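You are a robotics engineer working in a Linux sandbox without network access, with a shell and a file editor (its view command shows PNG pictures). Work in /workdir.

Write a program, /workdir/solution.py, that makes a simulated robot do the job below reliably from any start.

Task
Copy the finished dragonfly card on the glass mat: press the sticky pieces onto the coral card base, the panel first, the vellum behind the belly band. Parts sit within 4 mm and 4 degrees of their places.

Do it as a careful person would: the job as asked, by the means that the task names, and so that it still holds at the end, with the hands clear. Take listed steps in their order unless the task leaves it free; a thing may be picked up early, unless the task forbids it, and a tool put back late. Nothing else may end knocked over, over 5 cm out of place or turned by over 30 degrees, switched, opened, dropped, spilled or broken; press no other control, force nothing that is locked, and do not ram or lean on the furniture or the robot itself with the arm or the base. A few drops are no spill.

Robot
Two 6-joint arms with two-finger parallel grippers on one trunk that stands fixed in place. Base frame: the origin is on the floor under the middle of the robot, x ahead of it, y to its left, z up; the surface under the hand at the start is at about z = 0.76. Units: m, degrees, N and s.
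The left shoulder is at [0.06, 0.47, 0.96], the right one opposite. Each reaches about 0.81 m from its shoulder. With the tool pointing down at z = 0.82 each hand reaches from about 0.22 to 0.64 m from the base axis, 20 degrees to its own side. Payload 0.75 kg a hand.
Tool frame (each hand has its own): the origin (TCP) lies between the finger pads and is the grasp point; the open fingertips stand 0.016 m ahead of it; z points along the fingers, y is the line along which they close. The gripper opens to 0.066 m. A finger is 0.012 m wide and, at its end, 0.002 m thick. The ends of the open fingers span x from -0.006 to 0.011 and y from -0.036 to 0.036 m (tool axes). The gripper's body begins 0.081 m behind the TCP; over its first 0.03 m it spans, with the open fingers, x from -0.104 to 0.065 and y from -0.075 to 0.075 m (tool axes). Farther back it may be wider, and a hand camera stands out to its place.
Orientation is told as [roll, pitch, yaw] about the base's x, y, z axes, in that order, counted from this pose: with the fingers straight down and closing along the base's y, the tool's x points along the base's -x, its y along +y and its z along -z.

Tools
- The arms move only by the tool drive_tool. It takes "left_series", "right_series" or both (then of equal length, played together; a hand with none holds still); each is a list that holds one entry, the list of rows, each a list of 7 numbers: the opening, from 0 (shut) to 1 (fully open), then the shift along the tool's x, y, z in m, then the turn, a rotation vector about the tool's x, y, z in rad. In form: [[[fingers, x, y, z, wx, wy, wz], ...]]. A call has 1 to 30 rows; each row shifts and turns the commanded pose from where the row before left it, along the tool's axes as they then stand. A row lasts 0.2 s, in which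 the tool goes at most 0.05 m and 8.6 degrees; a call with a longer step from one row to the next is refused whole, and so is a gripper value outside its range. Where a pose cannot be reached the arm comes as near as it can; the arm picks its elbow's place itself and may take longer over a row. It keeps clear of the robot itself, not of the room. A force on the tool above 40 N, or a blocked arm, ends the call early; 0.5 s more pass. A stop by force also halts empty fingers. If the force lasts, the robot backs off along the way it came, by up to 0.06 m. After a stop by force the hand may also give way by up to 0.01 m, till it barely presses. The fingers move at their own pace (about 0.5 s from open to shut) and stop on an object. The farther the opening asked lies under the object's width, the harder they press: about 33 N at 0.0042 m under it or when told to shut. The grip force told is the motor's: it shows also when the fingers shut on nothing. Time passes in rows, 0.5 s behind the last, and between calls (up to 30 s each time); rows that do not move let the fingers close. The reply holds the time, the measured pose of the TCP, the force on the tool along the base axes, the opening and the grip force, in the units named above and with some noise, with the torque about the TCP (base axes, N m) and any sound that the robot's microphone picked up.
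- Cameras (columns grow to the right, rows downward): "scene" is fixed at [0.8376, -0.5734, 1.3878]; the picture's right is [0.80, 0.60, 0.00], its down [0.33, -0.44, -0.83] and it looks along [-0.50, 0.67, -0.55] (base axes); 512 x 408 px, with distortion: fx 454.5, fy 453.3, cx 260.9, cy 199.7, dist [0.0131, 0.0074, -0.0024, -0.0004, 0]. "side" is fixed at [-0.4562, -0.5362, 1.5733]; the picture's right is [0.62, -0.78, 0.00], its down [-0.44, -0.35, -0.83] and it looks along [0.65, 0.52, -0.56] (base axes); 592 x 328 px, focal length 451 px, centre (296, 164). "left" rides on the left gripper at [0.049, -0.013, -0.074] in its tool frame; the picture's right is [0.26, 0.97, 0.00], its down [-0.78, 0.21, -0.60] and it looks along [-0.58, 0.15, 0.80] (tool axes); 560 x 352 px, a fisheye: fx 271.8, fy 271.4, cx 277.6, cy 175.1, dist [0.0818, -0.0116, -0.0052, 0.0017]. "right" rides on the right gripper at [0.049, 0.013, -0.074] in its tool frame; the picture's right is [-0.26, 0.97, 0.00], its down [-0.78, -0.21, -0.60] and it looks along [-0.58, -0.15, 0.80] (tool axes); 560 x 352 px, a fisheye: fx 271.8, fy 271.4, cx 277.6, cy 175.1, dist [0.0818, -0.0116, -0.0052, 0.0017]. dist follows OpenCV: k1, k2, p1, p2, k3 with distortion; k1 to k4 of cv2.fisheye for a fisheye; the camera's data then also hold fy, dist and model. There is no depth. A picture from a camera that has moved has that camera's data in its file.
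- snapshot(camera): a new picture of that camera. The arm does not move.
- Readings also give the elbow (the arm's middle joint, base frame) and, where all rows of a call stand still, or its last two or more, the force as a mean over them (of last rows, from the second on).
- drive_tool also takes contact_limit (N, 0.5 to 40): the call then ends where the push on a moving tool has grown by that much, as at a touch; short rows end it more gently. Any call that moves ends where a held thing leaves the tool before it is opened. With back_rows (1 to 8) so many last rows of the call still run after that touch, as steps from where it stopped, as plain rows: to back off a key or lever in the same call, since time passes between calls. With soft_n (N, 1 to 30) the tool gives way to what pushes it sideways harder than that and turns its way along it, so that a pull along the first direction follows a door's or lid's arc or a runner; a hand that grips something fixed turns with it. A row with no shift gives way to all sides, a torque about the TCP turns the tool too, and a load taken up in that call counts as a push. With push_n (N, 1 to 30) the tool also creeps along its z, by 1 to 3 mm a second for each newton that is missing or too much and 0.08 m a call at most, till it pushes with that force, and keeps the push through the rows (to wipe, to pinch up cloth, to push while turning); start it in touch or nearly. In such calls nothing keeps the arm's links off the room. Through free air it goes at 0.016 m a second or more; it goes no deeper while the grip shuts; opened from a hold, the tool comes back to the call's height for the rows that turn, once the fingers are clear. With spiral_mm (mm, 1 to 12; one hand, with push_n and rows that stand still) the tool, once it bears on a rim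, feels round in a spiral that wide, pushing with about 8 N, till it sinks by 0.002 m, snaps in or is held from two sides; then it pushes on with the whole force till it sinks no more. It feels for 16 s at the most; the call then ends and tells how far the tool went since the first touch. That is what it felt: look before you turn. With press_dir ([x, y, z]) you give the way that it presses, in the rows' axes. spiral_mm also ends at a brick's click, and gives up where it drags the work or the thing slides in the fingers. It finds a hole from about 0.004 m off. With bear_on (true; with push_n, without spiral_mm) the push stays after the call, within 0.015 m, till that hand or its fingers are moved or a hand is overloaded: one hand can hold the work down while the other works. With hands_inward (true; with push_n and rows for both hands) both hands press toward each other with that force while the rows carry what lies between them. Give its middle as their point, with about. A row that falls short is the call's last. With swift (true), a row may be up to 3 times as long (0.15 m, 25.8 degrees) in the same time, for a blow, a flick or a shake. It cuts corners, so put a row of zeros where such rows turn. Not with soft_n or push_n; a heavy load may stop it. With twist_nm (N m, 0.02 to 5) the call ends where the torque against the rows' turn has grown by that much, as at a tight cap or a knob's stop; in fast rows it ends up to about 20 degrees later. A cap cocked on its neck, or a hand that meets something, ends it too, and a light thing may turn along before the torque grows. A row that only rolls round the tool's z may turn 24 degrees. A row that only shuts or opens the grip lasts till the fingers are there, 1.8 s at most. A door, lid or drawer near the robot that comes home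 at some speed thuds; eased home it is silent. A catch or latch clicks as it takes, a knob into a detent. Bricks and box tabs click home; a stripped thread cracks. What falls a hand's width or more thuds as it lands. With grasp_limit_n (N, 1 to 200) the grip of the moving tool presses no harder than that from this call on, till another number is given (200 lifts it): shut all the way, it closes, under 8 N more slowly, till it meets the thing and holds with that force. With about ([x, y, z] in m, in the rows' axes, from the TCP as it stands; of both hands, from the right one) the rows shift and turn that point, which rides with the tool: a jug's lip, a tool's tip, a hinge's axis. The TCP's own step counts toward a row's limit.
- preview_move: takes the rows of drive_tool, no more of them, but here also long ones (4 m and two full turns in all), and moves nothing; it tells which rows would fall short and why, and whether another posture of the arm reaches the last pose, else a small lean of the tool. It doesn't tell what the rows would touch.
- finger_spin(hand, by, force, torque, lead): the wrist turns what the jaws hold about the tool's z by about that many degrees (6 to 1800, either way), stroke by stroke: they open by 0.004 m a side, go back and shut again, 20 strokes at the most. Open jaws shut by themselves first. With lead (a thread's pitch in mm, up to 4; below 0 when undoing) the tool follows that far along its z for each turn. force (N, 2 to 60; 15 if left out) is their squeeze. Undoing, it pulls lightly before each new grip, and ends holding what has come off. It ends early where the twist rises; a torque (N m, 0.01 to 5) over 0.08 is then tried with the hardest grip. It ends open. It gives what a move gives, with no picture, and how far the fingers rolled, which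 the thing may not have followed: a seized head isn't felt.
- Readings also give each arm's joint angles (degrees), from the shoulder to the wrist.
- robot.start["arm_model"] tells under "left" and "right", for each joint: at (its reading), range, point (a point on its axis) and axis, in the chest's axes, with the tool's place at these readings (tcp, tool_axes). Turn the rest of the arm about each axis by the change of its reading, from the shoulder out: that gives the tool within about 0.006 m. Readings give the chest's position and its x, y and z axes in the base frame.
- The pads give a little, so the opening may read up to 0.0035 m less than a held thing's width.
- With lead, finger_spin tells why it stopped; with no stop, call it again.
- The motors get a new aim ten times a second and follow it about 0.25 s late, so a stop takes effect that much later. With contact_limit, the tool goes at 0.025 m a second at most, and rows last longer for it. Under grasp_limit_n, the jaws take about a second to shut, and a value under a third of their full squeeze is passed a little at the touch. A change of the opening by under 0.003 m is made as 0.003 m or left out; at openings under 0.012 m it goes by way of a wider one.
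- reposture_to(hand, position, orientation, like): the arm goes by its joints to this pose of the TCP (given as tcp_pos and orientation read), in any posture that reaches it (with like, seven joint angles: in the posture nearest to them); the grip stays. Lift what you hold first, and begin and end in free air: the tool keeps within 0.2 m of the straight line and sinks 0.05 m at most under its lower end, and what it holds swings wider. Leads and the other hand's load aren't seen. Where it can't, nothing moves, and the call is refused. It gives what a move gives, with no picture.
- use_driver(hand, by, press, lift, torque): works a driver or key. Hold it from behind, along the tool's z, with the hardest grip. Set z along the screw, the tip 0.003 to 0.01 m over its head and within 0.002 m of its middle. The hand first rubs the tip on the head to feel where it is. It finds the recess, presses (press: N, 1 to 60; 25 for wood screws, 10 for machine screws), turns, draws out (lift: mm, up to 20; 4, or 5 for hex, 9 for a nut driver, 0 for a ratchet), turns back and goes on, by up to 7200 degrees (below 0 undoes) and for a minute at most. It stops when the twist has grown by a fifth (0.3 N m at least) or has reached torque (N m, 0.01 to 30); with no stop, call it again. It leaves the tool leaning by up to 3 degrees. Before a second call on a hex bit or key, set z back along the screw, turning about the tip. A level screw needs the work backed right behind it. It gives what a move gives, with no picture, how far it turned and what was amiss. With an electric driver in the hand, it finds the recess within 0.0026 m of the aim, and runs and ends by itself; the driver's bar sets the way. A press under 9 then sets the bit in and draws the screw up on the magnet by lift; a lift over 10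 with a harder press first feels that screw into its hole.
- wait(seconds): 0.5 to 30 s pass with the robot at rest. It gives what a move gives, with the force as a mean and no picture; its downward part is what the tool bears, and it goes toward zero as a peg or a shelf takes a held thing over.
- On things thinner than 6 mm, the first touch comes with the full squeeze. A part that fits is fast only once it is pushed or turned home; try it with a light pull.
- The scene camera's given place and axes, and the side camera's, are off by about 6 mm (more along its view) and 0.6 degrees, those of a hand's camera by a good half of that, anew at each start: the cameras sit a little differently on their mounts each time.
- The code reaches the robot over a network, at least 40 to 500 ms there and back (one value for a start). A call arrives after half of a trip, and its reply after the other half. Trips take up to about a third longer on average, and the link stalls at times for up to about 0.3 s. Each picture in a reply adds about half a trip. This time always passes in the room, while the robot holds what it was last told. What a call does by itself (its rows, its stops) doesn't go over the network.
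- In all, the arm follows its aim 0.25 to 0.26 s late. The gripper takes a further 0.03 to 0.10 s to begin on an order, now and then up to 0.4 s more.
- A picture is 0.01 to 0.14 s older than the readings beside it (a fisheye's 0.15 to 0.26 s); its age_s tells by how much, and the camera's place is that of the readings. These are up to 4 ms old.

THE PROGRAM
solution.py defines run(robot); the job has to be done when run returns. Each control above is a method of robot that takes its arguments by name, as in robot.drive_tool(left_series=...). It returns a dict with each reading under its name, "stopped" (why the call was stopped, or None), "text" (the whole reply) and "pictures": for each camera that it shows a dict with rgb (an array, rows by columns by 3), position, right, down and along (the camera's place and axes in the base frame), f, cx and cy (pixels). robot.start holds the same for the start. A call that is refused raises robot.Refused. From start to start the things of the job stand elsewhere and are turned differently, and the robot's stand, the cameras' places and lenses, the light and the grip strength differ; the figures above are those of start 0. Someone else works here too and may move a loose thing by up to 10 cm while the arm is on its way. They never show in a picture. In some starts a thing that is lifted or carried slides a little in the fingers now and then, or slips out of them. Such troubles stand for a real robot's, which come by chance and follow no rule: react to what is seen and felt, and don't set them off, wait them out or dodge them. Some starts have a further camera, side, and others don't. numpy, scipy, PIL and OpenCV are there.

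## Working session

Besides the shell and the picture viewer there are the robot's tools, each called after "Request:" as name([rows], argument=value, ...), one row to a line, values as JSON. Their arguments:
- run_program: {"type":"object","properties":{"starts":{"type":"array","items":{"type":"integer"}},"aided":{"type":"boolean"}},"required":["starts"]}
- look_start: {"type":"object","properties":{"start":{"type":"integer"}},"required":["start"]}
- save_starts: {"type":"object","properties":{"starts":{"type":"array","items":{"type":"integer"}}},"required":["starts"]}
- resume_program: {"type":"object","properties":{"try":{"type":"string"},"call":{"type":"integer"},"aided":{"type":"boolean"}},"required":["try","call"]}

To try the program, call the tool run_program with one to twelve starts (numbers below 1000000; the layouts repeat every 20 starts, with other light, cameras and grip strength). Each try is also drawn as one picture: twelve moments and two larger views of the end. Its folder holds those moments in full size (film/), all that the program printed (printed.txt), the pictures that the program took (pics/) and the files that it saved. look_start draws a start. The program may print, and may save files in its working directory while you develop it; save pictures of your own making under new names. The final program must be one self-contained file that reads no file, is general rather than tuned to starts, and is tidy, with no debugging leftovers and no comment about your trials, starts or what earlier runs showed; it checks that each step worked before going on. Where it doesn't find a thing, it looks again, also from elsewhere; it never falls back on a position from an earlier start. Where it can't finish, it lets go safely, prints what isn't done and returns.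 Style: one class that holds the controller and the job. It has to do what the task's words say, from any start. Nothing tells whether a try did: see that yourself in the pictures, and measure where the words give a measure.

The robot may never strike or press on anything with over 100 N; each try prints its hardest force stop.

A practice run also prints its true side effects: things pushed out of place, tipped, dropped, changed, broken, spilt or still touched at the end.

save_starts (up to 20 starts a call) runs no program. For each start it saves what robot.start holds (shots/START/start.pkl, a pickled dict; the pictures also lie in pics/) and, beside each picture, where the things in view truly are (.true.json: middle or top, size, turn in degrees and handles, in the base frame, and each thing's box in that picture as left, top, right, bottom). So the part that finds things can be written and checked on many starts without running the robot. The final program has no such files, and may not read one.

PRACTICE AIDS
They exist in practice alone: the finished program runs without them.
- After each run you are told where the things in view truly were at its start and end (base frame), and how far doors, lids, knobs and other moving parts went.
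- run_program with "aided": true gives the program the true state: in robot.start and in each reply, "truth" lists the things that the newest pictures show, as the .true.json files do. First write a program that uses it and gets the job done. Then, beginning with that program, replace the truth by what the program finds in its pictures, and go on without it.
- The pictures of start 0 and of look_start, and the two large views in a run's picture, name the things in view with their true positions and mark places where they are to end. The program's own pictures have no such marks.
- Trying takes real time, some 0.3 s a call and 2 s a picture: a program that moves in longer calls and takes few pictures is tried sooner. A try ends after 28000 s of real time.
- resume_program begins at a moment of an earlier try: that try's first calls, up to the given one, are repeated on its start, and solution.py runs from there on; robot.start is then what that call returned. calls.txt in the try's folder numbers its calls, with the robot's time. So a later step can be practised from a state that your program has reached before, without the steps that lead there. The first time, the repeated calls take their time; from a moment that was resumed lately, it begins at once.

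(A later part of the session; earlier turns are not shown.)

```bash
cd /workdir; sed -n 420,960p job.py
```

```text
        return self.stance(thing.holder)[0] @ thing.pose if thing.holder else thing.pose

    def place_of(self, name):
        return self.where('card') @ self.things[name].place

    def in_place(self, name, within):
        """Whether a part lies within so many millimetres and degrees of its place."""
        miss = step_of(inv(self.place_of(name)) @ self.where(name))
        return norm(miss[:2]) < within * MM and abs(miss[5]) < within * DEG

    def correct(self, change):
        for hand, arm in self.arms.items():
            arm.offsets = arm.offsets + change[self.slots[hand, 'joints']]
            arm.mount = arm.mount @ pose_of(change[self.slots[hand, 'camera']])
        for name, thing in self.things.items():
            thing.pose = thing.pose @ pose_of(change[self.slots[name]])

    # ---------------------------------------------------------------- seeing

    def snap(self, hand):
        return self.make_view(hand, self.robot.snapshot(camera=hand)['pictures'][hand])

    def make_view(self, hand, picture):
        """A picture with the arms' readings, a mask of what the fingers leave clear, and its shadows lifted."""
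        view = SimpleNamespace(hand=hand, lens=picture, rgb=picture['rgb'].astype(np.float32),
                               angles={h: self.angles(h) for h in HANDS}, opening=self.now[hand + '_gripper_width'])
        hidden = np.zeros(view.rgb.shape[:2], np.uint8)
        corners = np.array(FINGER_SHADOW) * MM + [0, view.opening / 2, 0]
        ring = np.linspace(corners, np.roll(corners, -1, axis=0), 8, axis=1).reshape(-1, 3)
        for side in ([1, 1, 1], [1, -1, 1]):
            pixels = self.project(view, carry(inv(self.arms[hand].mount), ring * side))
            cv2.fillPoly(hidden, [np.int32(pixels + 0.5)], 1)
        view.clear = np.float32(1 - cv2.dilate(hidden, np.ones((5, 5))))
        light, share = (cv2.GaussianBlur(image, (0, 0), 8) for image in (view.rgb.max(axis=2) * view.clear, view.clear))
        view.even = view.rgb * (150 / (light / (share + 1e-3) + 12))[..., None]
        self.loosen((hand, 'joints'), np.array([0.03, 0.03, 0.03, 0.1, 0.1, 0.1]) * DEG)
        return view

    def without(self, view, *names):
        """The same view, with what these things cover left out."""
        clear = view.clear.copy()
        for thing in (self.things[name] for name in names):
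            pixels = self.project(view, carry(inv(self.camera(view)) @ self.seen_at(view, thing), thing.points))
            cv2.fillPoly(clear, [np.int32(pixels + 0.5)], 0)
        return SimpleNamespace(**{**vars(view), 'clear': clear})

    def camera(self, view):
        return self.stance(view.hand, view.angles[view.hand])[0] @ self.arms[view.hand].mount

    def seen_at(self, view, thing):
        return self.stance(thing.holder, view.angles[thing.holder])[0] @ thing.pose if thing.holder else thing.pose

    @staticmethod
    def project(view, points):
        """Pixels of points that are given in the fisheye camera's frame."""
        lens = view.lens
        radius = norm(points[..., :2], axis=-1) + 1e-12
        angle = np.minimum(np.arctan2(radius, points[..., 2]), 1.3)
        scale = angle * np.polyval([*lens['dist'][::-1], 1], angle ** 2) / radius
        return points[..., :2] * scale[..., None] * [lens['f'], lens['fy']] + [lens['cx'], lens['cy']]

    @staticmethod
    def sample(image, pixels):
        pixels = pixels.astype(np.float32)
        return cv2.remap(image, pixels[..., 0], pixels[..., 1], cv2.INTER_LINEAR)

    def find_edges(self, view, thing, reach):
        """Across each point of the outline, the steepest fall in the thing's colour within reach."""
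        pose = inv(self.camera(view)) @ self.seen_at(view, thing)
        pixels, ahead, outward = (self.project(view, carry(pose, thing.points + 1e-4 * lead))
                                  for lead in (0, thing.tangents, thing.normals))
        ahead = unit(ahead - pixels)
        across = ahead[:, ::-1] * [-1, 1]
        across *= np.sign(np.sum(across * (outward - pixels), axis=1, keepdims=True))
        offsets = np.arange(-reach - 1.5, reach + 1.6, 0.5)
        probes = pixels[:, None] + offsets[:, None] * across[:, None]
        image = view.even @ thing.colour
        profile = sum(self.sample(image, probes + side * ahead[:, None]) for side in (-1, 0, 1)) / 3
        free = self.sample(view.clear, probes) > 0.99
        fall = np.where(free[:, :-4] & free[:, 4:], profile[:, :-4] - profile[:, 4:], np.nan)
        offsets = offsets[2:-2]
        best = np.nan_to_num(fall * np.exp(-0.5 * (offsets / (reach + 1)) ** 2))[:, 1:-1].argmax(axis=1) + 1
        before, peak, after = (fall[np.arange(len(best)), best + i] for i in (-1, 0, 1))
        bulge = 2 * peak - before - after
        found = (peak > 4) & (bulge > 1e-3) & (np.abs(before - after) < 2 * bulge)
        if found.any():
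            found &= peak > 0.25 * np.median(peak[found])
        miss = offsets[best][found] + 0.25 * (after - before)[found] / bulge[found]
        return SimpleNamespace(thing=thing, found=found, across=across[found], miss=miss,
                               pixels=pixels[found] + miss[:, None] * across[found],
                               in_view=np.isfinite(fall[:, len(offsets) // 2]))

    def edge_equations(self, view, edges):
        """How far the found edges lie from the expected ones, and how that hangs on each unknown."""
        camera, pose = self.camera(view), self.seen_at(view, edges.thing)
        points = carry(pose, edges.thing.points[edges.found])
        miss, *nudged = (np.sum((edges.pixels - self.project(view, carry(inv(camera), points + nudge)))
                                * edges.across, axis=1) for nudge in np.vstack([np.zeros(3), 1e-5 * np.eye(3)]))
        slope = (miss - np.array(nudged)).T / 1e-5

        def about(origin, axes):
            return np.hstack([slope @ axes, np.cross(points - origin[:3, 3], slope) @ axes])

        rows = np.zeros((len(points), len(self.doubt)))
        rows[:, self.slots[edges.thing.name]] += about(pose, pose[:3, :3])
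        rows[:, self.slots[view.hand, 'camera']] -= about(camera, camera[:3, :3])
        for hand, sign in ((view.hand, -1), (edges.thing.holder, 1)):
            if hand:
                tool, jacobian = self.stance(hand, view.angles[hand])
                rows[:, self.slots[hand, 'joints']] += sign * about(tool, np.eye(3)) @ jacobian
        return rows, miss

    def support(self, view, thing, whole):
        """The share of the visible outline that the picture bears out, along the worse of the thing's two axes.

        Unless the whole pose is asked for, an axis whose edges are out of sight is left out.
        """
        edges = self.find_edges(view, thing, 2)
        hits = np.zeros(len(thing.points))
        hits[edges.found] = np.abs(edges.miss) < 0.9
        weights = thing.normals[:, :2] ** 2
        seen, least = edges.in_view @ weights, np.maximum(0.2 * weights.sum(axis=0), 6)
        shares = hits @ weights / np.maximum(seen, least)
        return shares[whole | (seen >= least)].min(initial=shares.max())

    def fit(self, view, thing, reach=6, share=0.55, whole=False):
        """Fit hands and things to one outline (an iterated Kalman step); undone if the outline isn't there."""
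        arms = [(arm, arm.offsets, arm.mount) for arm in self.arms.values()]
        poses = [(other, other.pose) for other in self.things.values()]
        total = np.zeros(len(self.doubt))
        for span in [r for r in (20, 13, 9, 6, 4, 3, 2, 2) if r <= reach]:
            edges = self.find_edges(view, thing, span)
            for _ in range(3):
                rows, miss = self.edge_equations(view, edges)
                pull = self.doubt @ (rows.T / (1 + (miss / (0.3 * span)) ** 2) / 0.8 ** 2)
                system = np.eye(len(total)) + pull @ rows
                change = np.linalg.solve(system, pull @ (miss + rows @ total)) - total
                self.correct(change)
                total += change
        if self.support(view, thing, whole) >= share:
            self.doubt = np.linalg.solve(system, self.doubt)
            self.doubt = (self.doubt + self.doubt.T) / 2
            return True
        for arm, offsets, mount in arms:
            arm.offsets, arm.mount = offsets, mount
        for other, pose in poses:
            other.pose = pose
        return False

    def search(self, view, thing, plane, span, swing):
        """Slide and turn the outline over a plane; the pose at which the picture's edges suit it best."""
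        radius = norm(thing.corners, axis=1).max()
        grain = np.clip(radius / 45, 0.6 * MM, 2 * MM)
        size = int(radius / grain) + 2
        xs, ys = (np.arange(-n, n + 1) * grain for n in (np.array(span) / grain).astype(int) + size)
        grid = carry(plane, np.stack([*np.meshgrid(xs, ys), np.zeros((len(ys), len(xs)))], axis=-1))
        pixels = self.project(view, carry(inv(self.camera(view)), grid))
        # The card is told from the panel, which is much like it, by the teal platform round it.
        image = np.minimum(view.even @ [1, -0.85, 0], 0) if thing.name == 'card' else view.even @ thing.colour
        image = cv2.GaussianBlur(self.sample(np.float32(image), pixels), (0, 0), 1.2)
        clear = np.uint8(self.sample(view.clear, pixels) > 0.99)
        slope = np.dstack(np.gradient(image)[::-1]) * cv2.erode(clear, np.ones((5, 5)))[..., None]
        slope /= norm(slope, axis=2, keepdims=True) + 3
        best = (-1, plane)
        for yaw in np.linspace(-swing, swing, 2 * int(swing * radius / grain / 2.5) + 3):
            cells = np.round(carry(turn(z=yaw), thing.points) / grain).astype(int) + size
            stencil = np.zeros((2 * size + 1, 2 * size + 1, 2), np.float32)
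            np.add.at(stencil, (cells[:, 1], cells[:, 0]), -carry(turn(z=yaw), thing.normals)[:, :2] / len(cells))
            _, score, _, (column, row) = cv2.minMaxLoc(cv2.matchTemplate(np.float32(slope), stencil, cv2.TM_CCORR))
            if score > best[0]:
                best = (score, plane @ shift(xs[column + size], ys[row + size]) @ turn(z=yaw))
        return best[1]

    def discover(self, view, name, plane, span, swing, doubt, reach=6):
        """Search a plane for a thing and fit it there; what was known of it stays if it isn't found."""
        thing = self.things[name]
        known = thing.pose, self.doubt.copy()
        pose = self.search(view, thing, plane, span, swing)
        self.put(name, inv(self.stance(thing.holder)[0]) @ pose if thing.holder else pose, doubt, thing.holder)
        if self.fit(view, thing, reach, 0.65, whole=True):
            return True
        thing.pose, self.doubt = known
        return False

    def align_camera(self, view):
        """Find how the hand's camera sits by the outline of the hand's own fingers."""
        arm, points, tangents, normals = self.arms[view.hand], [], [], []
        for side in ([1, 1, 1], [1, -1, 1]):
            for start, end in np.array(FINGER_EDGES) * MM:
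                line = np.linspace(start, end, int(norm(end - start) / (2.2 * MM)) + 4)
                points.append((line + [0, view.opening / 2, 0]) * side)
                tangents.append(np.tile(unit(end - start), (len(line), 1)) * side)
                normals.append(unit(line - np.array(FINGER_MIDDLE) * MM) * side)
        fingers = SimpleNamespace(name='fingers', colour=np.float32([-1, 0, 0]), points=np.vstack(points),
                                  tangents=np.vstack(tangents), normals=np.vstack(normals),
                                  pose=np.eye(4), holder=view.hand)
        bare = SimpleNamespace(**{**vars(view), 'even': view.rgb, 'clear': np.ones_like(view.clear)})
        if arm.aligned:
            self.fit(bare, fingers, 3, 0.45)
            return
        image = cv2.GaussianBlur(np.log(view.rgb.max(axis=2) + 10), (0, 0), 1.5)
        steps = np.arange(-10, 10.1, 1) * MM
        shifts = np.stack(np.meshgrid(steps, steps, steps[::2]), axis=-1).reshape(-1, 1, 3)
        inside, outside = (self.sample(image, self.project(view, carry(inv(arm.mount), fingers.points + lead) - shifts))
                           for lead in (-1.5 * MM * fingers.normals, 1.5 * MM * fingers.normals))
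        mount, arm.mount = arm.mount, arm.mount @ shift(*shifts[np.tanh(2 * (outside - inside)).sum(axis=1).argmax(), 0])
        arm.aligned = self.fit(bare, fingers, 9, 0.45)
        if not arm.aligned:
            arm.mount = mount

    # ---------------------------------------------------------------- finding things

    def held(self):
        return [name for name, thing in self.things.items() if thing.holder]

    def lookouts(self, hand, y):
        """Views from above, beginning at this place across the table, each with the spot that it looks at."""
        side = 1 if hand == 'left' else -1
        for x, aside in ((0.39, 0), (0.39, 0.1), (0.39, -0.1), (0.45, 0.03), (0.33, -0.03), (0.39, 0.2), (0.39, -0.2)):
            spot = x, side * np.clip(side * y + aside, -0.12, 0.5)
            self.cross(hand, level(spot[0], spot[1] + side * 0.03, LOOKOUT) @ leaning(hand))
            view = self.snap(hand)
            if self.arms[hand].grip == 1:
                self.align_camera(view)
                view = self.make_view(hand, view.lens)
            if self.arms[hand].aligned:
                yield self.without(view, *self.held()), spot

    def survey(self, hand, name, y, height, *apart):
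        """Find one of the big flat things anew."""
        for view, spot in self.lookouts(hand, y):
            if self.discover(self.without(view, *apart), name, level(*spot, height), (0.18, 0.12), 35 * DEG,
                             spread(10, 0.1, 0.05, 3), 13):
                return
        raise RuntimeError(f'the {name} is not to be seen')

    def find_card(self):
        self.survey('right', 'card', self.where('card')[1, 3], CARD_TOP)

    def find_board(self):
        self.survey('right', 'board', self.where('card')[1, 3] - 0.24, BOARD_TOP)

    def see_card(self, view, reach=6):
        """The card has a little play on its platform, so it is fitted anew in each view of it."""
        self.loosen('card', spread(0.7, 0, 0, 0.2))
        return self.fit(self.without(view, *self.held()), self.things['card'], reach)

    def see(self, view, name):
        """Fit a part that lies where it is expected, or near by."""
        thing = self.things[name]
        self.loosen(name, spread(1.5, 0.3, 0.3, 1.5))
        return (self.fit(view, thing, 6, 0.7, whole=True)
                or self.discover(view, name, thing.pose, (0.03, 0.03), 40 * DEG, spread(2, 1.5, 2, 3)))

    def look_at(self, name):
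        """Look at a topper from close by, and at the card too if it lies there."""
        thing = self.things[name]
        self.cross('right', shift(z=35 * MM) @ levelled(thing.pose) @ turn(z=step_of(thing.grip)[5] / 2) @ leaning('right'))
        self.open_wide('right')
        view = self.snap('right')
        if norm(gap(self.where('card'), thing.pose)[:2]) < 0.1 and not self.see_card(view):
            on_card = inv(self.where('card')) @ thing.pose
            self.find_card()
            self.put(name, self.where('card') @ on_card, spread(2, 1, 1, 2))
            raise InterruptedError('the card was not where it had been')
        return self.see(view, name)

    def look_at_seat(self, name):
        self.put(name, self.where('board') @ self.things[name].seat, spread(1.5, 0.3, 0.1, 1.5))
        return self.look_at(name)

    def find_topper(self, name):
        """Look where it was last, then on its post wherever the board now stands, then all over the table."""
        thing = self.things[name]
        if self.look_at_seat(name) if thing.seated else self.look_at(name):
            return
        last = thing.pose
        self.find_board()
        thing.seated = self.look_at_seat(name)
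        if thing.seated:
            return
        for view, spot in self.lookouts('right', last[1, 3]):
            for height in (CARD_TOP + PANEL_THICKNESS, (TABLE + BOARD_TOP) / 2):
                if self.discover(view, name, level(*spot, height + thing.thickness), (0.12, 0.14), np.pi,
                                 spread(3, 4, 3, 4)) and self.look_at(name):
                    return
        raise RuntimeError(f'the {name} is not to be seen')

    # ---------------------------------------------------------------- the panel

    @staticmethod
    def under_edge(panel, raised, pitch, opening, depth, hinge=PANEL_WIDTH):
        """The left hand with its lower finger under the panel's left edge, which is raised about a hinge line."""
        edge = panel @ shift(x=hinge * (1 - np.cos(raised)) - PANEL_WIDTH / 2, z=hinge * np.sin(raised) - PANEL_THICKNESS)
        return edge @ turn(z=-90 * DEG) @ turn(x=-90 * DEG - pitch) @ shift(-PAD_MIDDLE, -opening / 2, depth)

    @staticmethod
    def tipped(panel, raised, hinge=PANEL_WIDTH):
        line = shift(x=hinge - PANEL_WIDTH / 2, z=-PANEL_THICKNESS)
        return panel @ line @ turn(y=raised) @ inv(line)

    def see_panel(self, reach):
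        view = self.snap('left')
        if not self.fit(view, self.things['panel'], reach):
            raise InterruptedError('the panel was not where it had been')
        if reach > 9:
            self.see_card(self.without(view, 'panel'), reach)
        return self.where('panel')

    def pick_panel(self):
        """Slip a finger under the edge that juts out from its board, tip the panel up and pinch it."""
        opening, depth, hinge = 24 * MM, 10 * MM, PANEL_WIDTH - PANEL_OVERHANG
        self.open_wide('left')
        self.survey('left', 'panel', self.where('card')[1, 3] + 0.21, PANEL_TOP, 'card')
        self.line('left', self.where('panel') @ shift(0.06, 0, 0.14) @ leaning('left'))
        panel = self.see_panel(13)
        self.glide('left', self.inverse('left', shift(0, 0.02, 0.07) @ self.under_edge(panel, 0, 40 * DEG, opening, depth)))
        panel = self.see_panel(9)
        self.set_grip('left', opening)
        self.line('left', self.under_edge(panel, 0, PANEL_TILT, opening - 10 * MM, -12 * MM))
        panel = self.see_panel(6)
        self.settle('left', self.under_edge(panel, 0, PANEL_TILT, opening - 6 * MM, -8 * MM))
        self.settle('left', self.under_edge(panel, 0, PANEL_TILT, opening - 4 * MM, depth))
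        self.trace('left', [self.under_edge(panel, part * 18 * DEG, PANEL_TILT, opening, depth, hinge) for part in eased(9)])
        self.pinch_panel(self.under_edge(panel, PANEL_TILT, PANEL_TILT, PANEL_THICKNESS, depth, hinge),
                         self.tipped(panel, PANEL_TILT, hinge), 30 * MM)
        self.things['panel'].taken_at = self.stance('left')[0]

    def pinch_panel(self, pinch, panel, height):
        if self.set_grip('left', 0, 5) < 1 * MM:
            raise InterruptedError('the fingers missed the panel')
        self.put('panel', inv(pinch) @ panel, spread(3, 0.5, 1, 2), 'left')
        self.line('left', shift(z=height) @ pinch, 6 * MM)
        self.set_grip('left', 0, 15)

    def watch_panel(self):
        """See card and panel with the right hand's camera, which waits beside the card."""
        view = self.snap('right')
        self.loosen('panel', spread(1, 0.2, 0.3, 1))
        if not (self.fit(view, self.things['panel'], 9 if self.held() else 4)
                or self.discover(view, 'panel', self.where('panel'), (0.03, 0.03), 25 * DEG, spread(3, 1, 2, 3))):
            raise InterruptedError('the panel was not seen over the card')
        if not self.see_card(self.without(view, 'panel'), 4):
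            raise InterruptedError('the card was not where it had been')

    def lay_panel(self, within):
        """Set its right edge on the card and let it down on the lower finger; take it up again if it sits amiss."""
        panel, opening, pitch = self.things['panel'], 20 * MM, 50 * DEG
        panel.colour = np.float32([0.3, -1, 0])

        def over_card(height):
            return shift(z=height) @ self.tipped(self.place_of('panel'), PANEL_TILT) @ inv(panel.pose)

        self.line('right', self.where('card') @ shift(0.09, 0, 0.14) @ leaning('right', 52 * DEG))
        if not self.see_card(self.without(self.snap('right'), 'panel'), 9):
            self.line('left', shift(z=panel.taken_at[2, 3] - self.stance('left')[0][2, 3]) @ self.stance('left')[0])
            self.line('left', panel.taken_at)
            self.find_card()
            return
        self.line('left', over_card(max(8 * MM, self.stance('left')[0][2, 3] - over_card(0)[2, 3])))
        self.line('left', over_card(8 * MM))
        for _ in range(2):
            self.watch_panel()
            self.settle('left', over_card(5 * MM))
        self.alight('left', over_card(0))
        finger = carry(inv(panel.pose), np.array([PAD_MIDDLE, 0, 0]))
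        flat, depth = self.place_of('panel') @ shift(y=finger[1]), finger[0] + PANEL_WIDTH / 2
        low = np.arcsin((depth * np.sin(pitch) + 2 * MM) / PANEL_WIDTH)
        way = [self.under_edge(flat, PANEL_TILT + (low - PANEL_TILT) * part, PANEL_TILT + (pitch - PANEL_TILT) * part,
                               opening, depth) for part in np.r_[0, eased(16)]]
        self.set_grip('left', opening)
        self.put('panel', self.tipped(self.place_of('panel'), low), spread(2, 0.5, 0.4, 2))
        self.trace('left', way)
        self.watch_panel()
        if not self.in_place('panel', within):
            miss = levelled(self.where('panel')) @ inv(levelled(self.tipped(self.place_of('panel'), low)))
            self.trace('left', way[::-1])
            self.pinch_panel(self.under_edge(flat, PANEL_TILT, PANEL_TILT, PANEL_THICKNESS, depth),
                             miss @ self.tipped(self.place_of('panel'), PANEL_TILT), 8 * MM)
            return
        self.set_grip('right', 0, GRIP_FORCE)
        self.touch(levelled(self.where('panel') @ shift(x=52 * MM)), 35 * DEG)
        with self.bearing_down('right', 2):
            self.line('left', shift(y=depth + 6 * MM) @ self.stance('left')[0], 2 * MM)
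        self.put('panel', self.place_of('panel'), spread(2, 0.1, 0.05, 2))
        self.line('left', shift(0, 0.02, 0.08) @ self.stance('left')[0])
        self.park('left')

    def attach_panel(self, within):
        panel = self.things['panel']
        if panel.seated:
            if not panel.holder:
                self.pick_panel()
            self.lay_panel(within - 0.5)
            panel.seated = bool(panel.holder)
            return False
        self.look_at('panel')
        self.press('panel')
        return self.look_at('panel') and self.in_place('panel', 4)

    # ---------------------------------------------------------------- the toppers

    def pick(self, name):
        """Take a topper by two edges, leaning the hand so that it also suits the topper's place."""
        thing = self.things[name]

        def grip_at(pose, lean, depth=0.0):
            return levelled(pose) @ thing.grip @ shift(z=-depth) @ leaning('right', lean)

        def strain(lean):
            goals = [grip_at(pose, lean) for pose in (thing.pose, self.place_of(name))]
            return sum(norm(gap(self.nearest('right', goal), goal)[3:]) for goal in goals) + abs(lean - 30 * DEG) / 10

        lean = min(np.radians([22, 26, 30, 33, 36]), key=strain)
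        depth = thing.depth if thing.seated else thing.thickness + 0.5 * MM
        self.set_grip('right', thing.width + (18 if thing.seated else 10) * MM)
        self.line('right', grip_at(thing.pose, lean, -12 * MM), 8 * MM)
        if not self.fit(self.snap('right'), thing):
            raise InterruptedError(f'the {name} was not where it had been')
        self.alight('right', grip_at(thing.pose, lean, depth))
        if abs(self.set_grip('right', 0, GRIP_FORCE) - thing.width) > 2.5 * MM:
            raise InterruptedError(f'the fingers missed the {name}')
        # The jaws centre and square what they take, so only the rest of the hand's miss is kept.
        miss = step_of(inv(levelled(thing.pose) @ thing.grip) @ self.stance('right')[0] @ inv(leaning('right', lean)))
        thing.taken_at = self.stance('right')[0]
        self.put(name, inv(thing.grip @ pose_of(miss * [1, 0, 1, 1, 1, 0]) @ leaning('right', lean)),
                 spread(1, 0.5, 1.5, 1.5), 'right')
        self.line('right', shift(z=22 * MM + thing.droop + thing.depth / 2) @ thing.taken_at, 3 * MM)
        thing.seated = False

    def release_pose(self, name):
        """The hand over a held topper's place, with topper and fingertips just clear of the card."""
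        thing, place = self.things[name], self.place_of(name)
        pose = self.nearest('right', place @ inv(thing.pose))
        pose = shift(*gap(pose @ thing.pose, place)[:2]) @ pose
        tips = carry(pose, np.outer([-1, 1], [0, thing.width / 2 + 5 * MM, 0]))
        lowest = min(tips[:, 2].min() - 0.7 * MM, carry(pose @ thing.pose, thing.points)[:, 2].min() - thing.thickness)
        return shift(z=place[2, 3] - thing.thickness + 0.8 * MM - lowest) @ pose

    def lay(self, name):
        thing = self.things[name]
        for height, pace in ((22 * MM + thing.droop, 12 * MM), (9 * MM, 3 * MM)):
            self.line('right', shift(z=height) @ self.release_pose(name), pace)
            view = self.snap('right')
            if not self.see_card(view):
                self.find_card()
                raise InterruptedError('the card was not where it had been')
            if not thing.droop:
                self.loosen(name, spread(1, 0.3, 1, 1))
                self.fit(view, thing, 6)
        self.alight('right', self.release_pose(name))
        self.let_go(name)

    def let_go(self, name):
        thing = self.things[name]
        pose = levelled(self.where(name))
        self.put(name, shift(z=self.place_of(name)[2, 3] - pose[2, 3]) @ pose, spread(1.5, 0.5, 1, 1.5))
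        self.set_grip('right', thing.width + 8 * MM, GRIP_FORCE)
        self.rise('right', 15 * MM)

    def touch(self, spot, lean=30 * DEG):
        goal = spot @ leaning('right', lean)
        if self.stance('right')[0][2, 3] < goal[2, 3] + 6 * MM:
            self.rise('right', 10 * MM)
        self.line('right', shift(z=12 * MM) @ goal)
        self.alight('right', shift(z=1 * MM) @ goal)

    def press(self, name):
        """Press with the shut fingertips, which must come to bear at the height of the part's top."""
        self.set_grip('right', 0, GRIP_FORCE)
        for spot in self.things[name].spots:
            spot = levelled(self.where(name) @ spot)
            self.touch(spot)
            with self.bearing_down('right', PRESS_FORCE):
                self.now = self.robot.wait(seconds=1.5)
                sunk = spot[2, 3] - self.stance('right')[0][2, 3]
            if sunk > 3.5 * MM:
                raise InterruptedError(f'the fingertips did not bear on the {name}')

    def attach_topper(self, name, within):
        """Do the next thing that this topper needs; true once it is pressed on and seen in its place."""
        if not self.things[name].holder:
            self.find_topper(name)
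            if self.in_place(name, within):
                self.press(name)
                return self.look_at(name) and self.in_place(name, max(within, 3))
            self.pick(name)
        self.lay(name)
        return False

    # ---------------------------------------------------------------- the job

    def park(self, hand):
        y = self.where('card')[1, 3] + (0.28 if hand == 'left' else -0.2)
        self.line(hand, shift(z=0.04) @ self.stance(hand)[0])
        self.glide(hand, self.inverse(hand, level(0.38, y, LOOKOUT + 0.03) @ leaning(hand)))

    def recover(self):
        """After a step that went wrong: note what has left the fingers, and draw empty hands back."""
        for name in self.held():
            thing = self.things[name]
            if self.now[thing.holder + '_gripper_width'] < max(thing.width - 3 * MM, 0.5 * MM):
                pose = levelled(self.where(name))
                self.put(name, shift(z=CARD_TOP + thing.thickness - pose[2, 3]) @ pose, spread(3, 5, 2, 3))
        if 'right' not in [self.things[name].holder for name in self.held()]:
            self.set_grip('right', self.now['right_gripper_width'] + 8 * MM, GRIP_FORCE)
            self.rise('right', 25 * MM)

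    def attach(self, name):
        for attempt in range(TRIES):
            within = min(2 + 0.3 * max(0, attempt - 1), 3.5)
            try:
                if self.attach_panel(within) if name == 'panel' else self.attach_topper(name, within):
                    return
            except InterruptedError as trouble:
                print(f'Working on the {name}: {trouble}.')
                self.recover()
        raise RuntimeError(f'the {name} could not be brought to its place')

    def work(self):
        to_do = list(PARTS)
        try:
            self.reposture('left', level(0.38, 0.3, LOOKOUT + 0.03) @ leaning('left'))
            self.reposture('right', level(0.39, -0.03, LOOKOUT) @ leaning('right'))
            self.find_card()
            while to_do:
                if to_do[0] == 'vellum':
                    self.find_board()
                self.attach(to_do[0])
                to_do.pop(0)
        except (RuntimeError, InterruptedError, self.robot.Refused) as trouble:
            print(f'Stopped: {trouble}. Not done: {", ".join(to_do)}.')
        else:
            print('The card is finished.')
        self.park('right')


def run(robot):
    CardMaker(robot).work()
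```

```bash
cd /workdir; cat spy.py; cat e27.py; cat t20.py; cat sheet.py; cat rep.py; ls runs | tail -20
```

```text
# ======== development wrapper ========
import pickle, copy, traceback, glob, sys
np.set_printoptions(precision=2, suppress=True, linewidth=200)
TN={'card':'coral card base','board':'topper board','panel':'embossed coral panel','vellum':'vellum strip','band':'pearled belly band','label':'sentiment label','butterfly':'die-cut butterfly','small dragonfly':'small dragonfly','large dragonfly':'large dragonfly'}
def show(T): return np.r_[T[:3,3]*1e3,Rotation.from_matrix(T[:3,:3]).as_euler('xyz',degrees=True)]
def mmdeg(g): return np.r_[g[:3]/MM,g[3:]/DEG]
def fmt(v,p=1): return '['+' '.join(f'{x:.{p}f}' for x in v)+']'
def overlay(m,view,things,k=1.5):
    im=cv2.resize(view.lens['rgb'],None,fx=k,fy=k,interpolation=cv2.INTER_CUBIC)
    for t in things:
        t=m.things[t] if isinstance(t,str) else t
        for u in m.project(view,carry(inv(m.camera(view))@m.seen_at(view,t),t.points)):
            cv2.circle(im,tuple(int(round(v*k+(k-1)/2)) for v in u),1,(0,255,0),-1)
    return im
def state(m): return dict(arms=copy.deepcopy({h:{k:v for k,v in vars(a).items() if k in('aim','grip','slack','slack_doubt','offsets','mount','aligned')} for h,a in m.arms.items()}),
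    things=copy.deepcopy({n:{k:v for k,v in vars(t).items() if k not in('points','tangents','normals','corners','spots','seat','grip','place','name','width','depth','droop','thickness')} for n,t in m.things.items()}),doubt=m.doubt.astype(np.float64))
class Spy:
    def __init__(s,robot): s.r=robot; s.start=robot.start; s.Refused=robot.Refused; s.log=[('start',{},robot.start,None)]; s.m=None; s.truth={}; s.notes=[]; s.note(robot.start)
    def note(s,r):
        for t in r.get('truth') or []:
            o=s.truth.get(t['name']); s.truth[t['name']]=t
            if o and t['name'] in('topper board','card platform','panel board') and norm(np.subtract(o['centre'],t['centre']))>.004: s.say('TRUTH MOVED',t['name'],o['centre'],o['yaw'],t['centre'],t['yaw'],loud=True)
    def say(s,*a,loud=False):
        line=f'{len(s.log)-1} '+' '.join(str(x) for x in a); s.notes.append(line)
        if loud: print(line)
    def tr(s,n):
        t=s.truth.get(TN[n]); return t and f"T{t['centre']} {t['yaw']} t{t['tilt']}"
    def __getattr__(s,n):
        def call(**kw):
            r=getattr(s.r,n)(**kw)
            st=state(s.m) if s.m else None
            if st and n!='snapshot' and len(s.log)%1: st['doubt']=None
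            s.log.append((n,kw,r,st)); s.note(r)
            if r.get('stopped'): s.say('STOPPED',r['stopped'])
            return r
        return call
    def dump(s):
        pickle.dump(s.log,open('log.pkl','wb')); open('notes.txt','w').write('\n'.join(s.notes)+'\n')
class Dev(CardMaker):
    keep=True
    def say(m,*a,**k): m.robot.say(*a,**k)
    def support(m,view,thing,whole):
        m.last=super().support(view,thing,whole); m.shot=overlay(m,view,[thing]) if m.keep else None; m.lastpose=m.seen_at(view,thing); return m.last
    def fit(m,view,thing,*a,**k):
        before=m.seen_at(view,thing); ok=super().fit(view,thing,*a,**k); n=thing.name
        m.say('  fit',view.hand[0],n,'ok' if ok else 'FAIL','%.2f'%m.last,fmt(show(m.lastpose)),'d',fmt(mmdeg(step_of(inv(before)@m.lastpose))),m.robot.tr(n) if n in TN else '')
        if m.keep: cv2.imwrite('o%03d_%s%s.jpg'%(len(m.robot.log)-1,n[:5].strip(),'' if ok else '_FAIL'),m.shot[...,::-1])
        return ok
    def alight(m,h,goal):
        i=len(m.robot.log); super().alight(h,goal); m.say('  alight',len(m.robot.log)-i,fmt(mmdeg(gap(goal,m.stance(h)[0]))))
    def in_place(m,n,within):
        ok=super().in_place(n,within); m.say(' in_place',n,ok,fmt(mmdeg(step_of(inv(m.place_of(n))@m.where(n))))); return ok
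    def set_grip(m,h,o,*a,**k):
        w=super().set_grip(h,o,*a,**k); m.say('  grip',h[0],'%.1f'%(o/MM),'->',w,m.now[h+'_grasp_force']); return w
    @contextmanager
    def bearing_down(m,h,F):
        T=m.stance(h)[0]
        with super().bearing_down(h,F):
            yield
            m.say('  bear',F,fmt(mmdeg(gap(T,m.stance(h)[0]))),'z %.1f'%((m.stance(h)[0][2,3]-m.where('card')[2,3])/MM),m.now.get(h+'_mean force'))
    def recover(m):
        m.say('RECOVER',sys.exc_info()[1]); super().recover()
for _n in ('attach','pick','lay','press','find_topper','survey','pick_panel','lay_panel','park'):
    def _w(n):
        def f(m,*a,**k): m.say(n,*[x for x in a if isinstance(x,str)],'t=%.0f'%m.now['time_s']); return getattr(CardMaker,n)(m,*a,**k)
        return f
    if hasattr(CardMaker,_n): setattr(Dev,_n,_w(_n))
def load(run):
    d=glob.glob(f'/workdir/runs/{run}*')[0]; L=pickle.load(open(d+'/log.pkl','rb'))
    spy=Spy(SimpleNamespace(start=L[0][2],Refused=KeyError)); m=Dev(spy); m.keep=False; spy.m=m; return L,m
def restore(m,L,i,j=None):
    m.now=[r for n,k,r,s in L[:i+1] if 'left_tcp_pos' in r][-1]; st=copy.deepcopy(L[i if j is None else j][3])
    for h,a in m.arms.items(): vars(a).update(st['arms'][h])
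    for n,t in st['things'].items(): vars(m.things[n]).update(t)
    m.doubt=st['doubt']
    if L[i][0]=='snapshot' and L[i][1]['camera'] in HANDS:
        h=L[i][1]['camera']; return m.make_view(h,L[i][2]['pictures'][h])
def snaps(L): return [i for i,l in enumerate(L) if l[0]=='snapshot']
def resume(robot,run,i):
    L,m=load(run); spy=Spy(robot); spy.m=m; m.robot=spy; m.keep=True; restore(m,L,i+1 if i+1<len(L) else i); spy.log=L[:i+1]
    for h,a in m.arms.items(): a.aim,a.grip=L[i][3]['arms'][h]['aim'],L[i][3]['arms'][h]['grip']
    for l in L[:i+1]: spy.note(l[2])
    if 'left_tcp_pos' in robot.start: m.now=robot.start
    else: m.now=[r for n,k,r,s in L[:i+1] if 'left_tcp_pos' in r][-1]
    return spy,m
def run(robot):
    spy=Spy(robot); m=Dev(spy); spy.m=m
    try: m.work()
    finally: spy.dump(); print(len(spy.log),'calls',m.now['time_s'],'s')
def counter():
    n=int(open('/workdir/counter').read()); open('/workdir/counter','w').write(str(n+1)); return n
def run(robot):
    spy=Spy(robot); m=Dev(spy); spy.m=m; h='right'; n='vellum'
    try:
        k=counter()
        m.reposture('left', level(0.38, 0.3, LOOKOUT + 0.03) @ leaning('left')); m.reposture('right', level(0.39, -0.03, LOOKOUT) @ leaning('right'))
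        m.find_card(); m.find_board(); m.find_topper(n); t=m.things[n]
        def tv():
            v=spy.truth[TN[n]]; b=spy.truth[TN['board']]; return f"{v['centre'][1]} t{v['tilt']} {v['foot_top_z']} | {b['centre'][1]} {b['yaw']} t{b['tilt']}"
        def peel(x,depth,F,path):
            P=levelled(t.pose); G=lambda dx,dz,r=0:P@shift((x+dx)*MM,0,(dz-depth)*MM)@turn(z=r*DEG)@leaning(h)
            m.set_grip(h,.045); m.line(h,G(0,depth+12)); m.alight(h,G(0,0)); m.set_grip(h,0,F); print('PEEL',k,x,depth,F,m.now['right_grasp_force'],tv())
            for p in path:
                m.line(h,G(*p),2*MM); print('  ',fmt((inv(G(0,0)@inv(leaning(h)))@m.stance(h)[0])[[0,2],3]/MM,0),m.now['right_gripper_width'],tv())
        if k%3==0: peel(0,8,6,[(-4,.5),(0,1),(0,5),(0,10),(0,20)])
        if k%3==1: peel(0,8,6,[(0,.5,6),(0,1),(0,5),(0,10),(0,20)])
        if k%3==2: peel(9,8,6,[(-4,1),(-6,5),(-7,10),(-9,20)])
    except InterruptedError as e: print(e,tv())
    finally: spy.dump()
exec(open('job.py').read()); exec(open('spy.py').read())
L,m=load(sys.argv[1]); a,b=int(sys.argv[2]),int(sys.argv[3]); names=sys.argv[4:]; h='left' if 'panel' in names[:1] else 'right'
for i,(n,kw,r,st) in enumerate(L):
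    if i<a or i>b: continue
    t={x['name']:x for x in r.get('truth') or []}
    s=' '.join(str((t[TN[k]]['centre'],t[TN[k]]['yaw'],t[TN[k]]['tilt'],t[TN[k]]['foot_top_z'])) if TN[k] in t else '-' for k in names)
    if 'right_tcp_pos' in r and st:
        restore(m,L,i); print(i,n[:5],len(kw.get(h+'_series',[[]])[0]),fmt(m.stance(h)[0][:3,3]*1e3),r[h+'_gripper_width'],r[h+'_grasp_force'],s)
    else: print(i,n[:5],s)
import sys,glob,cv2,lib
run=sys.argv[1]; k=float(sys.argv[2]); n=int(sys.argv[3]); pats=sys.argv[4:] or ['o*']
fs=[f for p in pats for f in sorted(glob.glob(f'runs/{run}*/{p}.png')+glob.glob(f'runs/{run}*/{p}.jpg'))]
ims=[lib.lab(cv2.resize(cv2.imread(f)[...,::-1],None,fx=k,fy=k,interpolation=cv2.INTER_AREA),f.split('/')[1].replace('start','s')+' '+f.split('/')[-1][:-4]) for f in fs]
lib.save('v/a.png',lib.tile(ims,n)); print(len(fs))
import sys
def edit(path,*pairs):
    s=open(path).read()
    for a,b in zip(pairs[::2],pairs[1::2]):
        assert s.count(a)==1,(s.count(a),a)
        s=s.replace(a,b)
    open(path,'w').write(s)
025_start0
026_start0
027_start0
028_start0
029_start0
030_start0
031_start0
032_start0
033_start0
034_start0
035_start0
035_start20
035_start40
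035_start60
036_start1
036_start10
036_start18
036_start4
036_start7
036_start8
```

View /workdir/start0/pics/000_scene.png

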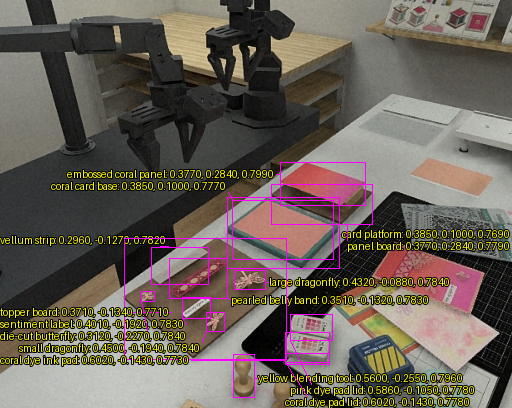

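```bash
cd /workdir; ls runs/036_start7 runs/036_start7/*/ | head -60; cat runs/036_start7/printed.txt; tail -22 runs/036_start7/notes.txt; python3 t20.py 036_start7 10 60 vellum board
```

```text
runs/036_start7:
calls.txt
film
film.png
log.pkl
notes.txt
o004_card.jpg
o004_finge.jpg
o006_board.jpg
o006_finge.jpg
o008_vellu.jpg
o008_vellu_FAIL.jpg
pics
printed.txt
solution.py

runs/036_start7/film/:
00_0s.png
01_5s.png
02_5s.png
03_13s.png
04_22s.png
05_27s.png
06_27s.png
07_35s.png
08_41s.png
09_46s.png
10_46s.png
11_46s.png

runs/036_start7/pics/:
000_left.json
000_left.png
000_right.json
000_right.png
000_scene.json
000_scene.png
000_side.json
000_side.png
005_right.json
005_right.png
007_right.json
007_right.png
010_right.json
010_right.png
PEEL 0 0 8 6 5.8 -0.209 t0 [0.782, 0.783] | -0.207 -89.0 t0
   [-3 -0] 0.0 -0.209 t0 [0.782, 0.783] | -0.207 -89.0 t0
   [-1 2] 0.0 -0.209 t0 [0.782, 0.783] | -0.207 -89.0 t0
   [1 4] 0.0 -0.209 t0 [0.782, 0.783] | -0.207 -89.0 t0
   [-0 10] 0.0 -0.209 t0 [0.782, 0.783] | -0.207 -89.0 t0
   [0 20] 0.0 -0.209 t0 [0.782, 0.783] | -0.207 -89.0 t0
2 survey right card t=4
4   fit r fingers ok 0.49 [390.1 -30.9 957.4 -179.9 -29.6 90.1] d [0.0 -0.0 0.0 0.0 -0.0 0.0] 
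4   fit r card ok 0.98 [429.2 49.2 778.0 -0.0 -0.0 -88.4] d [-1.2 -0.8 0.0 -0.0 -0.0 -0.9] T[0.435, 0.05, 0.777] -90.0 t0
4 survey right board t=5
6   fit r fingers ok 0.54 [391.2 -220.6 958.7 -179.4 -30.0 89.3] d [-0.3 -0.7 -0.5 0.2 -0.1 0.5] 
6   fit r board ok 1.00 [411.9 -209.2 766.0 0.0 0.0 -89.2] d [2.4 -0.2 0.0 0.0 0.0 -0.9] T[0.416, -0.207, 0.771] -89.0 t0
6 find_topper vellum t=9
8   fit r vellum FAIL 0.00 [336.4 -210.3 782.4 -0.0 -0.2 -89.5] d [0.0 -0.4 0.2 -0.0 -0.2 -0.4] T[0.341, -0.209, 0.782] -89.0 t0
8   fit r vellum ok 1.00 [334.2 -218.4 783.0 -0.5 -1.1 -89.3] d [-0.4 0.1 0.8 -0.5 -1.1 -0.2] T[0.341, -0.209, 0.782] -89.0 t0
9   grip r 45.0 -> 0.045 0.0
16   alight 6 [1.6 -0.2 0.2 0.1 -0.4 0.1]
17   grip r 0.0 -> 0.0 5.8
10 drive 6 [333.8 -218.9 794.8] 0.045 0.1 ([0.341, -0.209, 0.782], -89.0, 0, [0.782, 0.783]) ([0.416, -0.207, 0.771], -89.0, 0, [0.76, 0.782])
11 drive 27 [336.6 -217.9 780.2] 0.045 0.0 ([0.341, -0.209, 0.782], -89.0, 0, [0.782, 0.783]) ([0.416, -0.207, 0.771], -89.0, 0, [0.76, 0.782])
12 drive 5 [337.9 -217.5 780.7] 0.045 0.0 ([0.341, -0.209, 0.782], -89.0, 0, [0.782, 0.783]) ([0.416, -0.207, 0.771], -89.0, 0, [0.76, 0.782])
13 drive 5 [336.7 -217.8 779.2] 0.045 0.0 ([0.341, -0.209, 0.782], -89.0, 0, [0.782, 0.783]) ([0.416, -0.207, 0.771], -89.0, 0, [0.76, 0.782])
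14 drive 5 [336.8 -217.7 779.3] 0.045 0.2 ([0.341, -0.209, 0.782], -89.0, 0, [0.782, 0.783]) ([0.416, -0.207, 0.771], -89.0, 0, [0.76, 0.782])
15 drive 6 [336.4 -218.5 776.8] 0.045 0.2 ([0.341, -0.209, 0.782], -89.0, 0, [0.782, 0.783]) ([0.416, -0.207, 0.771], -89.0, 0, [0.76, 0.782])
16 drive 5 [335.8 -218.6 775.2] 0.045 0.0 ([0.341, -0.209, 0.782], -89.0, 0, [0.782, 0.783]) ([0.416, -0.207, 0.771], -89.0, 0, [0.76, 0.782])
17 drive 1 [336.9 -218.3 775.5] 0.0 5.8 ([0.341, -0.209, 0.782], -89.0, 0, [0.782, 0.783]) ([0.416, -0.207, 0.771], -89.0, 0, [0.76, 0.782])
18 drive 7 [334.0 -215.7 774.7] 0.0 6.4 ([0.341, -0.209, 0.782], -89.0, 0, [0.782, 0.783]) ([0.416, -0.207, 0.771], -89.0, 0, [0.76, 0.782])
19 drive 6 [336.3 -217.6 777.0] 0.0 6.3 ([0.341, -0.209, 0.782], -89.0, 0, [0.782, 0.783]) ([0.416, -0.207, 0.771], -89.0, 0, [0.76, 0.782])
20 drive 6 [333.1 -218.9 778.6] 0.0 6.6 ([0.341, -0.209, 0.782], -89.0, 0, [0.782, 0.783]) ([0.416, -0.207, 0.771], -89.0, 0, [0.76, 0.782])
21 drive 8 [335.9 -218.4 785.0] 0.0 6.2 ([0.341, -0.209, 0.782], -89.0, 0, [0.782, 0.783]) ([0.416, -0.207, 0.771], -89.0, 0, [0.76, 0.782])
22 drive 10 [333.2 -218.7 794.8] 0.0 6.1 ([0.341, -0.209, 0.782], -89.0, 0, [0.782, 0.783]) ([0.416, -0.207, 0.771], -89.0, 0, [0.76, 0.782])
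```

```bash
cd /workdir; python3 sheet.py 036_start7 0.7 2 'o00*'
```

```text
6
```

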